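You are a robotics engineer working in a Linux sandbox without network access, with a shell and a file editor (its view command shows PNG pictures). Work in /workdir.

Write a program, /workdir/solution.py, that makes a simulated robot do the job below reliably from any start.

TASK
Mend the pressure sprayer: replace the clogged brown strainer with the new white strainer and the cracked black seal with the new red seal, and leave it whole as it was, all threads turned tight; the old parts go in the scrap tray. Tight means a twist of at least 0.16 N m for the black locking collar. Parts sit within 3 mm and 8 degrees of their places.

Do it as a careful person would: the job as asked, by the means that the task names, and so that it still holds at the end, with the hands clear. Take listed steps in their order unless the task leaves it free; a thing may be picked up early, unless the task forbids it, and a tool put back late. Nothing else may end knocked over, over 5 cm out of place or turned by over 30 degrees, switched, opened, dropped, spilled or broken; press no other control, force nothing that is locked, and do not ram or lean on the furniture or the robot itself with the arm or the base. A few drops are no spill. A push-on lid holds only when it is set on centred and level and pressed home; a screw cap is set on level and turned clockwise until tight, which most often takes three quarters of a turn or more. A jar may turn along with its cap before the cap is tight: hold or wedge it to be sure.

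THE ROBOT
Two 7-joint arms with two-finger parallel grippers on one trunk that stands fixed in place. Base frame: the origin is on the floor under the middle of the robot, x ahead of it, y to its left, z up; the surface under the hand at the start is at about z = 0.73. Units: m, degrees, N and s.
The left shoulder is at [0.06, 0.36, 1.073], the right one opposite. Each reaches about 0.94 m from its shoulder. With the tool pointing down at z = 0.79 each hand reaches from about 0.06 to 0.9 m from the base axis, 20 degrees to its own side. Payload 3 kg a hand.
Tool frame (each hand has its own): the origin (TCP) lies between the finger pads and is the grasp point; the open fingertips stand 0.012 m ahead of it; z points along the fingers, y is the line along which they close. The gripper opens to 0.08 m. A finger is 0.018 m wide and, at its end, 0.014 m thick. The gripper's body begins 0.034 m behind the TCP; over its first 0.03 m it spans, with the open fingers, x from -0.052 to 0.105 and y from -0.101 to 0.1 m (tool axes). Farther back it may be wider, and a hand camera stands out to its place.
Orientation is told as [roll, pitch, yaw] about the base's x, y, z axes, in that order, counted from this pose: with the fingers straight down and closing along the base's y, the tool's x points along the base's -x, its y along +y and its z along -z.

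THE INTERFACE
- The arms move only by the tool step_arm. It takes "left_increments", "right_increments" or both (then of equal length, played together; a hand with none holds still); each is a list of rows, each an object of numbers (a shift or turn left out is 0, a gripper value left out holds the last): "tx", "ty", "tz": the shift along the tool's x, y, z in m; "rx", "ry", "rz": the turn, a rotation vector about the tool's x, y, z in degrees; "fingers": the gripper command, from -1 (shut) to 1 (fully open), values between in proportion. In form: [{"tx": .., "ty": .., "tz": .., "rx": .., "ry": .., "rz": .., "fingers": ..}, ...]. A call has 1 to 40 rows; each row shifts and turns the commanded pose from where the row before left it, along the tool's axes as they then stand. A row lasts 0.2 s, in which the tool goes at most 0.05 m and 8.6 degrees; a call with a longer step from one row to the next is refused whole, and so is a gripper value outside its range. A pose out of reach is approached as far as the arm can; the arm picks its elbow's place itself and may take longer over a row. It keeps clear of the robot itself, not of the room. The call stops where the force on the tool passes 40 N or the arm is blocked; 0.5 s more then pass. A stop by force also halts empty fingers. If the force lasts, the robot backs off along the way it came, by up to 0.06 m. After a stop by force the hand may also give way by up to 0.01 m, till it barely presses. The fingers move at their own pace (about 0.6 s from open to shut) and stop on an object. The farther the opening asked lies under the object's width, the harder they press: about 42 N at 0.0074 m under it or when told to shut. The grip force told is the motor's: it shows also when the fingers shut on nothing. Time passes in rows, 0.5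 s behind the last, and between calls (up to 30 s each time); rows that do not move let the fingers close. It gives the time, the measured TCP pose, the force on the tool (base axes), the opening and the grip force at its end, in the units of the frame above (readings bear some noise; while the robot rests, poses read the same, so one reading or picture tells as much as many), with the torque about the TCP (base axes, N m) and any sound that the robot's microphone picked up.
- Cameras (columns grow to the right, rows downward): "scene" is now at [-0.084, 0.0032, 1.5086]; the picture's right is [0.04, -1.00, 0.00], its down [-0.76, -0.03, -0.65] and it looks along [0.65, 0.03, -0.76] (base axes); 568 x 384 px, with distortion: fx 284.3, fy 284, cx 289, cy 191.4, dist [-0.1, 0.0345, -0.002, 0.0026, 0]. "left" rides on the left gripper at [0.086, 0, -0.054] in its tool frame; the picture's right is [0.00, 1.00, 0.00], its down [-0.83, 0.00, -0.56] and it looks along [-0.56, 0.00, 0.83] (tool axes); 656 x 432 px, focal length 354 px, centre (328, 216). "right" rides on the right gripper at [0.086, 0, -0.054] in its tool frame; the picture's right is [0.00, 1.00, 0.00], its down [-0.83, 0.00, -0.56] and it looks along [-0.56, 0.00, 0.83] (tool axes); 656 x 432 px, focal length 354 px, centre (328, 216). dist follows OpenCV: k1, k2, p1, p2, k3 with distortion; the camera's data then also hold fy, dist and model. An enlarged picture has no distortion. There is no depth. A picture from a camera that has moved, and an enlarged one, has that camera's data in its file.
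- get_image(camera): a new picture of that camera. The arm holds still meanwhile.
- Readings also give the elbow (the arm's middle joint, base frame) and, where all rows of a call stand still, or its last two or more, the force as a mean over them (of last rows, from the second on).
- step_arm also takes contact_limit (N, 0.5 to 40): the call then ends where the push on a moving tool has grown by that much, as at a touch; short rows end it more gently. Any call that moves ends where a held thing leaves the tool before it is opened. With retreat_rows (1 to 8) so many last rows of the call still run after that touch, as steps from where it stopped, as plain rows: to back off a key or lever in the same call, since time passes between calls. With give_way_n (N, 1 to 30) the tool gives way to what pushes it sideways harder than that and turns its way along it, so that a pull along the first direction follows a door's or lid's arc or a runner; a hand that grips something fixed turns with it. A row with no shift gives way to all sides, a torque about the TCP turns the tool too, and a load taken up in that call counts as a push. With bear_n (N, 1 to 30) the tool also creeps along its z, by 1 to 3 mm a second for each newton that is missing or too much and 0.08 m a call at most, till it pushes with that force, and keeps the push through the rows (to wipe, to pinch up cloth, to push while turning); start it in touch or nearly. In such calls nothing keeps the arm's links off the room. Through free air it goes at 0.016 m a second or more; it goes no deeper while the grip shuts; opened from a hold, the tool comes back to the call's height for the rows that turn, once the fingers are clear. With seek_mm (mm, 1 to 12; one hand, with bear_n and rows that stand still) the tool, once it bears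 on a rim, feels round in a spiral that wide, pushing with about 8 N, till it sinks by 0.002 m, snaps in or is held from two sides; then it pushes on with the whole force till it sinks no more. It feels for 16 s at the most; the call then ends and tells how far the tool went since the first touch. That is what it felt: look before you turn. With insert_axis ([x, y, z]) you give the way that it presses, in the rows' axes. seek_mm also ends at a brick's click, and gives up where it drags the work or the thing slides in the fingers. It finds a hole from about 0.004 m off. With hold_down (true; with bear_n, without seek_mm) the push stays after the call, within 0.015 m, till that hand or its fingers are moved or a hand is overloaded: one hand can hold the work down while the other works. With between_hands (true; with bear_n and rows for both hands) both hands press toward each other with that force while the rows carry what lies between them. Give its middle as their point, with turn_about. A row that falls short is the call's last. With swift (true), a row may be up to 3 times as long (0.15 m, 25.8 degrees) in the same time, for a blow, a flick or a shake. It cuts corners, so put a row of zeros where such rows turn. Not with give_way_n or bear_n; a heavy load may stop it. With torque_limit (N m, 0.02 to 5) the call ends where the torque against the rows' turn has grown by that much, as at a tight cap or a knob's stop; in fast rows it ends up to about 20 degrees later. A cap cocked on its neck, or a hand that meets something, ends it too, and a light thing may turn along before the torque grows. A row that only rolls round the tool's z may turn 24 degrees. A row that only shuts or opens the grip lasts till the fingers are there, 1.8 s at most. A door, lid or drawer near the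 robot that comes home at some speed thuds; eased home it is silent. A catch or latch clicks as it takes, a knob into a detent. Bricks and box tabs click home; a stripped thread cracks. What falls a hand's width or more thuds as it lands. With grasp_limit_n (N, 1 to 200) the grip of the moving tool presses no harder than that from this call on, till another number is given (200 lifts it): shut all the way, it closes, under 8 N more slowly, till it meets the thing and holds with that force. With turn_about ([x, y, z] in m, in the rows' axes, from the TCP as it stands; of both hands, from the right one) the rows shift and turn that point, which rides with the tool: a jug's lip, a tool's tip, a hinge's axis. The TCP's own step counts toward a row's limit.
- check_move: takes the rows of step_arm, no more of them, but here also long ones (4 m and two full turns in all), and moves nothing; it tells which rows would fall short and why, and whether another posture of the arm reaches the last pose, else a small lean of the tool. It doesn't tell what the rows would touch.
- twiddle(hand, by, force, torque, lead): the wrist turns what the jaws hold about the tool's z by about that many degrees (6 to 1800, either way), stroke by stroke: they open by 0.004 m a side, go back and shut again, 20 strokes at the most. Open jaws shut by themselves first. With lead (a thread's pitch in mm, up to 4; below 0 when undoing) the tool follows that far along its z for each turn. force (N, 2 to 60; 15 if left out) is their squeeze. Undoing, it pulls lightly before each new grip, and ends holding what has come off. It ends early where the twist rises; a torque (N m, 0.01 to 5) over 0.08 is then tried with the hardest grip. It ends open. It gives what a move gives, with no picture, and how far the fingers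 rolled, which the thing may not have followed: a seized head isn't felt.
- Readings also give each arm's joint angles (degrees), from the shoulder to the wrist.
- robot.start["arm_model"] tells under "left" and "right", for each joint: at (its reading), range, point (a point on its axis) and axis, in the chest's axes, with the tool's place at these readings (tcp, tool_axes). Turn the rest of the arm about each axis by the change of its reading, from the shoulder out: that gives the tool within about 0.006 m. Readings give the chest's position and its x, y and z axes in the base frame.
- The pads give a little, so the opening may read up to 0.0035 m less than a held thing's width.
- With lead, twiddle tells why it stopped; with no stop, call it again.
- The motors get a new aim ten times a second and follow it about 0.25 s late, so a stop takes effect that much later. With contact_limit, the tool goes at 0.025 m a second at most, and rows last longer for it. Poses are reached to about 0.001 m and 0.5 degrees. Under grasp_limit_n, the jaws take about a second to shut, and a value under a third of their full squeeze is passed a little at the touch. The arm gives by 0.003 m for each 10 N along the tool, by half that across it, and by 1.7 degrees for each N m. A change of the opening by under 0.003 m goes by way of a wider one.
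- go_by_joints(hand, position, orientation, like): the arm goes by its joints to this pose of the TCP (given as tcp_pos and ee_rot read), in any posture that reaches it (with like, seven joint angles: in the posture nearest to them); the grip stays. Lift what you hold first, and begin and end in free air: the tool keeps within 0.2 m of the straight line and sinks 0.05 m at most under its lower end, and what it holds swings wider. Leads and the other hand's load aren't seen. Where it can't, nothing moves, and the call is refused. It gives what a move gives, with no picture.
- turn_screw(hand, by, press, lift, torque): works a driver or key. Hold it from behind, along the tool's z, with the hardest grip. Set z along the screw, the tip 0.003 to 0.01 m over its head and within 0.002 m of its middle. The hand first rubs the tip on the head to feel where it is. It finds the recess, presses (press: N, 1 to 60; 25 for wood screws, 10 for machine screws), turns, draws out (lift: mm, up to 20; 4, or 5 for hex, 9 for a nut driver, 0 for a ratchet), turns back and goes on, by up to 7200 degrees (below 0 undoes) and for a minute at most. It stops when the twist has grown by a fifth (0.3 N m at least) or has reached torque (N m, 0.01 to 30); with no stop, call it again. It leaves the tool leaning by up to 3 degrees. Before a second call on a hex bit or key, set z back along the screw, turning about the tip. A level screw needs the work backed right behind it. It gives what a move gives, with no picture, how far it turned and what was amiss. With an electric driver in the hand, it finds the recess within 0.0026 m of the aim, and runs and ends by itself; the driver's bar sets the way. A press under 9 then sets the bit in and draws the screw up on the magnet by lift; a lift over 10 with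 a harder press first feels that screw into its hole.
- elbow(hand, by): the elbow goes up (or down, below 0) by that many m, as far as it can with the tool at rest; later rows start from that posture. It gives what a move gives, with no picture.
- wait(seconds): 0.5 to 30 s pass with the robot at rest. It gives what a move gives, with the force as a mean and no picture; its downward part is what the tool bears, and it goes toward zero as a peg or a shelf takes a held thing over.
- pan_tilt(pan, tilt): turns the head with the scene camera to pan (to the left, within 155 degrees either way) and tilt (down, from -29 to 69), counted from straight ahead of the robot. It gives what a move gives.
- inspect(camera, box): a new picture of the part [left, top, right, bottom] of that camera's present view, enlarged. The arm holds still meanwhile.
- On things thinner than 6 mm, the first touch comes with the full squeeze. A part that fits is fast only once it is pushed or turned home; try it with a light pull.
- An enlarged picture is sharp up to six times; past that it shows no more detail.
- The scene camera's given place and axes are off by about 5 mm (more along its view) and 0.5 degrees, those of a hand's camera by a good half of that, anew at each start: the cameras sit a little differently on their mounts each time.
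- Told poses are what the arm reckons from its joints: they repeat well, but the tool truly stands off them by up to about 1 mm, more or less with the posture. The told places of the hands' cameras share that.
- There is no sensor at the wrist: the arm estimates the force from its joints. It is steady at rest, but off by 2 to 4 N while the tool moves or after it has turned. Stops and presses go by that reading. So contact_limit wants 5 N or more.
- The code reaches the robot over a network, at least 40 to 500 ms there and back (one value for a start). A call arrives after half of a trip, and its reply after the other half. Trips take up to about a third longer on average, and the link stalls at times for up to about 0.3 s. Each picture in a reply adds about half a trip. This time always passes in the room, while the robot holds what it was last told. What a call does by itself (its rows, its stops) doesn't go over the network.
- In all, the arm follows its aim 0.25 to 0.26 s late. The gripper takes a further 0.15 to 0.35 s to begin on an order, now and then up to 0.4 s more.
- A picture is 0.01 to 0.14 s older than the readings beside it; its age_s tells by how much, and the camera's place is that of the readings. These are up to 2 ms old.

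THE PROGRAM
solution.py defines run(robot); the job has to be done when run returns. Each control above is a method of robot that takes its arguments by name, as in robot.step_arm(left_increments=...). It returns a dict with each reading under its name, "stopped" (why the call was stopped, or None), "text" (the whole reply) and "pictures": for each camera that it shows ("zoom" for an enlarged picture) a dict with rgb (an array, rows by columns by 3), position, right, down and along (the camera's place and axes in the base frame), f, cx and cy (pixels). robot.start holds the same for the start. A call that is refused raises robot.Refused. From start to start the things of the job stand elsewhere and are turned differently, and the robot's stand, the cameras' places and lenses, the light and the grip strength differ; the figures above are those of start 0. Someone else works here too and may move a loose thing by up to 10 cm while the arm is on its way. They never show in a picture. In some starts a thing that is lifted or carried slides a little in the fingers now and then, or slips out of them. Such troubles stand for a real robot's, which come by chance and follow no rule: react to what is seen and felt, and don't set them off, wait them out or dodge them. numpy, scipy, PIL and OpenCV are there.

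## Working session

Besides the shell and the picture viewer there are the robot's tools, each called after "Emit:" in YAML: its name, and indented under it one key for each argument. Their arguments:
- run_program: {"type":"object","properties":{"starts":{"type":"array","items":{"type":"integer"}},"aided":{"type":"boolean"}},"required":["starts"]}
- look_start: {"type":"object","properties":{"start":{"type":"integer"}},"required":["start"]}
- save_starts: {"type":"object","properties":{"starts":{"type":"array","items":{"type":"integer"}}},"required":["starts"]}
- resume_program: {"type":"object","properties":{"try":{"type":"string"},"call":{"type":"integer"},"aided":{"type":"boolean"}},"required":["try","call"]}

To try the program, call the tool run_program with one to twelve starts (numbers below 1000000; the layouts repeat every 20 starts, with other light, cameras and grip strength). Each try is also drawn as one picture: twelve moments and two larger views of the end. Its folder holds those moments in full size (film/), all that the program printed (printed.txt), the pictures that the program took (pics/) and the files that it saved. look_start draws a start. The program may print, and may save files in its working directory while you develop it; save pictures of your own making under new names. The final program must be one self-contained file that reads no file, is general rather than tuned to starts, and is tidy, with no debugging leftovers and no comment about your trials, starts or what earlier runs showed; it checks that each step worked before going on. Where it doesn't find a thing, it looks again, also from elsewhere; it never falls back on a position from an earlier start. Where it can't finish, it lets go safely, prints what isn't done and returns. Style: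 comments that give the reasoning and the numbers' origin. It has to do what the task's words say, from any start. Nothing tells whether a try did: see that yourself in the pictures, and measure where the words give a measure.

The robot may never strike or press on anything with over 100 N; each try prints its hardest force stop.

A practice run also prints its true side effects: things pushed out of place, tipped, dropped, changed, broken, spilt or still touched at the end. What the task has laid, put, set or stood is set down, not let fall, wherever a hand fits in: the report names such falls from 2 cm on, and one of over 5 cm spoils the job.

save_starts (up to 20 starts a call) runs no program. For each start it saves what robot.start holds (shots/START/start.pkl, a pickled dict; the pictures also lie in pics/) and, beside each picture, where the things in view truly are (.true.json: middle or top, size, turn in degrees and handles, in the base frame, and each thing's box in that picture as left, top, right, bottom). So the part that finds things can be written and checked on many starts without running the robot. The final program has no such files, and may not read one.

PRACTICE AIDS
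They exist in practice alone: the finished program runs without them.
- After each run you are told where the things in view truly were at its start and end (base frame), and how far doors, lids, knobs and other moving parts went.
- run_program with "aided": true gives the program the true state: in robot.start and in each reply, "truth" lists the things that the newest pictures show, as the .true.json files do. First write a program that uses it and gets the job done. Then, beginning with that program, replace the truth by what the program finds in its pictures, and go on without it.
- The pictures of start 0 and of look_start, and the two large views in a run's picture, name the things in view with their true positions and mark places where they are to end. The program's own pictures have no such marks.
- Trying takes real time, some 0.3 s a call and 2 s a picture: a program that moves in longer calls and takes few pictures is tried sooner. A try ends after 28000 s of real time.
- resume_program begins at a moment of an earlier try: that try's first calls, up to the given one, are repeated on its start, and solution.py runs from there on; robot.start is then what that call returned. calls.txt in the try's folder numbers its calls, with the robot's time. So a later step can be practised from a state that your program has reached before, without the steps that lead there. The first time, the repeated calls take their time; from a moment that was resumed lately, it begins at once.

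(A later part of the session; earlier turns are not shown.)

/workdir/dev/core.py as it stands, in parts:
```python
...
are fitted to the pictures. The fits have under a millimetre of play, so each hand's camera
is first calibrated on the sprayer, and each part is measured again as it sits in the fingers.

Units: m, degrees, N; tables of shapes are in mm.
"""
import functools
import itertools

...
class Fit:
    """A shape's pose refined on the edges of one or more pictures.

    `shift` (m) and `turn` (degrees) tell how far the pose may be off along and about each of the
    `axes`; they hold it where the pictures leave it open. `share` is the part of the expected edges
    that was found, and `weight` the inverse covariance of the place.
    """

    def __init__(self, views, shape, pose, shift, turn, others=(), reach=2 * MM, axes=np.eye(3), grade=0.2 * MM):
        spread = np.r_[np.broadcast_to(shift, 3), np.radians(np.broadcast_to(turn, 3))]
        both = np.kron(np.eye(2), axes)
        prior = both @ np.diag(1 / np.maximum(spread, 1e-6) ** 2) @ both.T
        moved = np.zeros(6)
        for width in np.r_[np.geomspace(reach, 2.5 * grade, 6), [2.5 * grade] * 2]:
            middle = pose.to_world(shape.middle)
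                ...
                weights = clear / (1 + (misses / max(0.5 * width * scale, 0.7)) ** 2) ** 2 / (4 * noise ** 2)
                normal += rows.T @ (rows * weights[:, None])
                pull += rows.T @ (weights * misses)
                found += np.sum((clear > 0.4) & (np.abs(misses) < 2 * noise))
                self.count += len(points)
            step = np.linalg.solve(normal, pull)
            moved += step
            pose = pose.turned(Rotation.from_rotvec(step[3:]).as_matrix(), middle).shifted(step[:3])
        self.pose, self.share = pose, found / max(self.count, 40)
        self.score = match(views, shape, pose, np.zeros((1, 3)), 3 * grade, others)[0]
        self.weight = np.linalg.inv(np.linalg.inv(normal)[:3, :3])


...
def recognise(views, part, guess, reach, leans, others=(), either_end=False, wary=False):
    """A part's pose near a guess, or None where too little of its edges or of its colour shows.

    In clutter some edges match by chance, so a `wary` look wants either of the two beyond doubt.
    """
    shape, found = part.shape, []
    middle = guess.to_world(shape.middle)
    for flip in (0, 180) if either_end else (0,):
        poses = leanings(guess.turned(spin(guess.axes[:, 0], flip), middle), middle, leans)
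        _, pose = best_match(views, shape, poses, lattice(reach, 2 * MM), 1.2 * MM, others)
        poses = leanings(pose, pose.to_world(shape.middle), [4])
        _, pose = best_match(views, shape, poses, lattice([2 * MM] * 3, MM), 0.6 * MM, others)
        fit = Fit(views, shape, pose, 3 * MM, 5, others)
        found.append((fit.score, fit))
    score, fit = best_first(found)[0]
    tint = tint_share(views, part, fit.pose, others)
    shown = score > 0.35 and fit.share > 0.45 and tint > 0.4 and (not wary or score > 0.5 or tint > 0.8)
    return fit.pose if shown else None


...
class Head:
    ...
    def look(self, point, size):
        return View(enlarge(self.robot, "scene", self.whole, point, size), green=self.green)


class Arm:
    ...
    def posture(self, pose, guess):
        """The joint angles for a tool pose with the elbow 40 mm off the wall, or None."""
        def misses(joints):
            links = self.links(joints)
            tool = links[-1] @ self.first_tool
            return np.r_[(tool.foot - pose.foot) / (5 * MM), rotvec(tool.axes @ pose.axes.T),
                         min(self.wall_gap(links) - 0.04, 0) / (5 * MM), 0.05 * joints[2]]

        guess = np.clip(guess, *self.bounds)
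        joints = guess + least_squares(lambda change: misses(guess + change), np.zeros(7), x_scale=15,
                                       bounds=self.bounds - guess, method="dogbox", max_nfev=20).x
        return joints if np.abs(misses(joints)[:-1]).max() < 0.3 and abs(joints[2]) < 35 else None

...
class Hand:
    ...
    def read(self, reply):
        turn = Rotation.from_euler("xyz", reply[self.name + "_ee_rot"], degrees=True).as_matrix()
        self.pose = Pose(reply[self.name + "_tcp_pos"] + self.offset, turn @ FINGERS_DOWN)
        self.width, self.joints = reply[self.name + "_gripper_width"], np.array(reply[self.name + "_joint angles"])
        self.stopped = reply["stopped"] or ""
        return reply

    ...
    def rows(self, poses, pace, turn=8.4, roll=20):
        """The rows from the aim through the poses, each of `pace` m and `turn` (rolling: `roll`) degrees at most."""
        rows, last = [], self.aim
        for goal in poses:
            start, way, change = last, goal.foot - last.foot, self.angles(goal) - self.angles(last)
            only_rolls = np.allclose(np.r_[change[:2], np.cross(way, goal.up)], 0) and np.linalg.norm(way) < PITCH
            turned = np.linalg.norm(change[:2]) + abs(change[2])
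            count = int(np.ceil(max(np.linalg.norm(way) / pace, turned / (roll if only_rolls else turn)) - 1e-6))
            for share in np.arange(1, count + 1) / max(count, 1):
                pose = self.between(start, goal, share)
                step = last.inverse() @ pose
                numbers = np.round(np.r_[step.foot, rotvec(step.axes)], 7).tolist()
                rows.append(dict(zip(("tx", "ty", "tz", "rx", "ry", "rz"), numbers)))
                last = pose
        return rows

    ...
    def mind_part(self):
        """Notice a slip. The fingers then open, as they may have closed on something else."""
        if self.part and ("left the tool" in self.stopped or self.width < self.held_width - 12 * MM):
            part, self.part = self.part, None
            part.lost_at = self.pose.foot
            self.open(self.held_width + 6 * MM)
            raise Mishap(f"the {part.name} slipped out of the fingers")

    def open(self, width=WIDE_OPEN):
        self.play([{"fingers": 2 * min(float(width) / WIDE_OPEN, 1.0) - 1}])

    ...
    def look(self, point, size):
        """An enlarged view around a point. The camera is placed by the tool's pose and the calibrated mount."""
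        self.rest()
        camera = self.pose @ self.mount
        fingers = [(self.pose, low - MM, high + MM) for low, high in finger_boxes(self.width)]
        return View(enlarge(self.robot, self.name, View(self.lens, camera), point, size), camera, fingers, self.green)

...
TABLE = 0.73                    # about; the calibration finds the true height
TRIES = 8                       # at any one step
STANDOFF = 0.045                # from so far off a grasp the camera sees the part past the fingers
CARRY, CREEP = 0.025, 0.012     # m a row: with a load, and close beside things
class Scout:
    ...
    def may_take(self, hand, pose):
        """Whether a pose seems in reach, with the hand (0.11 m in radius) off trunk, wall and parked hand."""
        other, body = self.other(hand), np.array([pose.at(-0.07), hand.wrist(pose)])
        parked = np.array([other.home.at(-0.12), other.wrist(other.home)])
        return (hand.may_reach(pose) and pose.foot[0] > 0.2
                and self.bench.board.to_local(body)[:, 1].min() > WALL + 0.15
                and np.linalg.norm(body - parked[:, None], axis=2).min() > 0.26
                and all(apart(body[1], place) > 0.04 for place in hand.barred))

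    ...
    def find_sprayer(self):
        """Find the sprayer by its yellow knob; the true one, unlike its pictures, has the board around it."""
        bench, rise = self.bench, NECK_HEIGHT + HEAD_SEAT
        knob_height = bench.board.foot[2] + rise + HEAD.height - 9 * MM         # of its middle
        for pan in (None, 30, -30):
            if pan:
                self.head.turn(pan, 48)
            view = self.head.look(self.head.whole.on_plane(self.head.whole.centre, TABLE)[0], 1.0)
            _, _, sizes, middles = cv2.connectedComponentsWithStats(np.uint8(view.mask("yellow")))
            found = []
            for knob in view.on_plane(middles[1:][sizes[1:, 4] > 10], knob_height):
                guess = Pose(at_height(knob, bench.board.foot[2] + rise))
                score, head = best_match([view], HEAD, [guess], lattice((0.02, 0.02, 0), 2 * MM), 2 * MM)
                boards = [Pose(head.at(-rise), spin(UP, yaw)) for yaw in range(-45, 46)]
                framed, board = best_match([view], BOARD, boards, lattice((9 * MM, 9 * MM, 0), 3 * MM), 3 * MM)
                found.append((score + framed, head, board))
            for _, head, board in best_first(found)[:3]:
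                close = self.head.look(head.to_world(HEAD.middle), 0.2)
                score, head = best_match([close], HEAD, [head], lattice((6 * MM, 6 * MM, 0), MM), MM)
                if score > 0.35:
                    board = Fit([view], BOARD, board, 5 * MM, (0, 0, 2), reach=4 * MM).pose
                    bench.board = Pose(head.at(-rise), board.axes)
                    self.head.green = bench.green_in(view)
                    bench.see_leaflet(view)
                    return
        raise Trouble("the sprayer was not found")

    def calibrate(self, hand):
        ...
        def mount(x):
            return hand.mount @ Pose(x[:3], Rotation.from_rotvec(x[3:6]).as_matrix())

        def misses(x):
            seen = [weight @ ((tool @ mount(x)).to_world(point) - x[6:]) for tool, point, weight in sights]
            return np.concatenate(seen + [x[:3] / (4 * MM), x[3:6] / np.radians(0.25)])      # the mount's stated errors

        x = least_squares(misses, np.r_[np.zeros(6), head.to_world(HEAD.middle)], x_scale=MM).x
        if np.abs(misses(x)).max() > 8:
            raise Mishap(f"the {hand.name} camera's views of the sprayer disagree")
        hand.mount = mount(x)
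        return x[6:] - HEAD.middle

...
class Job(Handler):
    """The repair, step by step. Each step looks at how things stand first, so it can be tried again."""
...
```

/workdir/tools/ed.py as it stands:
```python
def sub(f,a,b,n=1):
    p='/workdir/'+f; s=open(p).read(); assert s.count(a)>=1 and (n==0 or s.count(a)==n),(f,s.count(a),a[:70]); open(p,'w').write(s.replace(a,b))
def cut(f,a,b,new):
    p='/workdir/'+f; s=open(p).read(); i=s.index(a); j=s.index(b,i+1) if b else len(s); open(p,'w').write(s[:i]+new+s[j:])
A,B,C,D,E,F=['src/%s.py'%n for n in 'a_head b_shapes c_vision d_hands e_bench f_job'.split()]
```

```bash
cd /workdir/tools && python3 - <<'EOF'
from ed import *
sub(A,'''is first calibrated on the sprayer, and each part is measured again as it sits in the fingers.
''','''is first calibrated on the sprayer, and each part is measured again as it sits in the fingers.

Things may be moved by someone else or slip from the fingers. So each part is looked for just
before it is taken, each step is checked, and after a Mishap the step begins anew with a look.
The steps themselves are at the end of the file, in the class Job.
''')
sub(C,'''    `axes`; they hold it where the pictures leave it open. `share` is the part of the expected edges
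    that was found, and `weight` the inverse covariance of the place.
''','''    `axes`; they hold it where the pictures leave it open. Edges are sought within `reach` at first, then
    ever nearer, down to what `grade`, the error of the shape itself, allows. `share` is the part of the
    expected edges that was found, and `weight` the inverse covariance of the place.
''')
sub(C,'''        self.pose, self.share = pose, found / max(self.count, 40)
''','''        self.pose, self.share = pose, found / max(self.count, 40)       # less than one ring's points proves little
''')
sub(C,'''    shown = score > 0.35 and''','''    # In plain sight a part has a score of about 0.7 and shares of about 0.9; half of that is asked for.
    shown = score > 0.35 and''')
sub(D,'''        """The joint angles for a tool pose with the elbow 40 mm off the wall, or None."""
        def misses(joints):
''','''        """The joint angles for a tool pose with the elbow 40 mm off the wall, or None."""
        def misses(joints):         # 5 mm count as a degree, which is what it makes over a hand's length
''')
sub(D,'''        """The rows from the aim through the poses, each of `pace` m and `turn` (rolling: `roll`) degrees at most."""
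''','''        """The rows from the aim through the poses, each of `pace` m and `turn` (rolling: `roll`) degrees at most.

        The robot takes up to 0.05 m and 8.6 degrees in a row, or 24 degrees of a mere roll.
        """
''')
sub(D,'''        """Notice a slip. The fingers then open, as they may have closed on something else."""
''','''        """Notice a slip: the robot tells of it, or the fingers have closed by more than a flange's step of 9 mm.

        They then open, as they may have closed on something else.
        """
''')
sub(F,'''        """Whether a pose seems in reach, with the hand (0.11 m in radius) off trunk, wall and parked hand."""
''','''        """Whether a pose seems in reach, with the hand (0.11 m in radius) 0.04 m off trunk, wall and parked hand."""
''')
sub(F,'''                if score > 0.35:
''','''                if score > 0.35:            # half of what a thing in plain sight has
''')
sub(F,'''        if np.abs(misses(x)).max() > 8:
''','''        if np.abs(misses(x)).max() > 8:     # standard errors: so far off is only a false find
''')
sub(F,'''TRIES = 8                       # at any one step
''','''TRIES = 8                       # at any one step: twice from each of the four sides that a hand looks from
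''')
EOF
cd .. && awk 'length>120 {print FILENAME": "FNR}' src/*.py; python3 - <<'EOF'
import ast,glob
def d(dir):
    t=ast.parse(''.join(open(f).read() for f in sorted(glob.glob(dir+'/*.py'))))
    for n in ast.walk(t):
        if isinstance(n,(ast.Module,ast.FunctionDef,ast.ClassDef)) and ast.get_docstring(n): n.body=n.body[1:]
    return ast.dump(t)
print(d('src')==d('/tmp/src_033'))
EOF
grep -h '!!!' runs/0{18,23,28,29,32,33,34}_*/log.txt | sed 's/.*Mishap //' | sort | uniq -c | sort -rn
```

```text
True
     12 the collar slipped out of the fingers
      8 the right camera does not see the sprayer
      8 the pump slipped out of the fingers
      6 the old seal is not in the tray
      6 the new seal slipped out of the fingers
      6 the collar is no longer where it was
      5 the old seal slipped out of the fingers
      3 the fingers did not close on the new seal
      3 no hand can get at the old seal
      2 the right hand was held up on its way
      2 the new strainer slipped out of the fingers
      2 the new seal is no longer where it was
      2 the new seal does not sit right
      1 the new strainer is no longer where it was
      1 the left hand was held up on its way
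      1 something is in the way of the collar
      1 no hand can get at the new strainer
      1 no hand can get at the new seal
```

```bash
cd /workdir && ./mk final && rm -rf /tmp/src_035 && cp -r src /tmp/src_035 && cp solution.py /tmp/solution_035.py; grep -n "open(\|pickle\|truth\|log(" solution.py | grep -v "np.log\|\.open(\|def open\|log(red\|log(bright" ; python3 -m pyflakes solution.py 2>&1 | head
```

```text
2061 /workdir/solution.py
python3.13: No module named pyflakes
```

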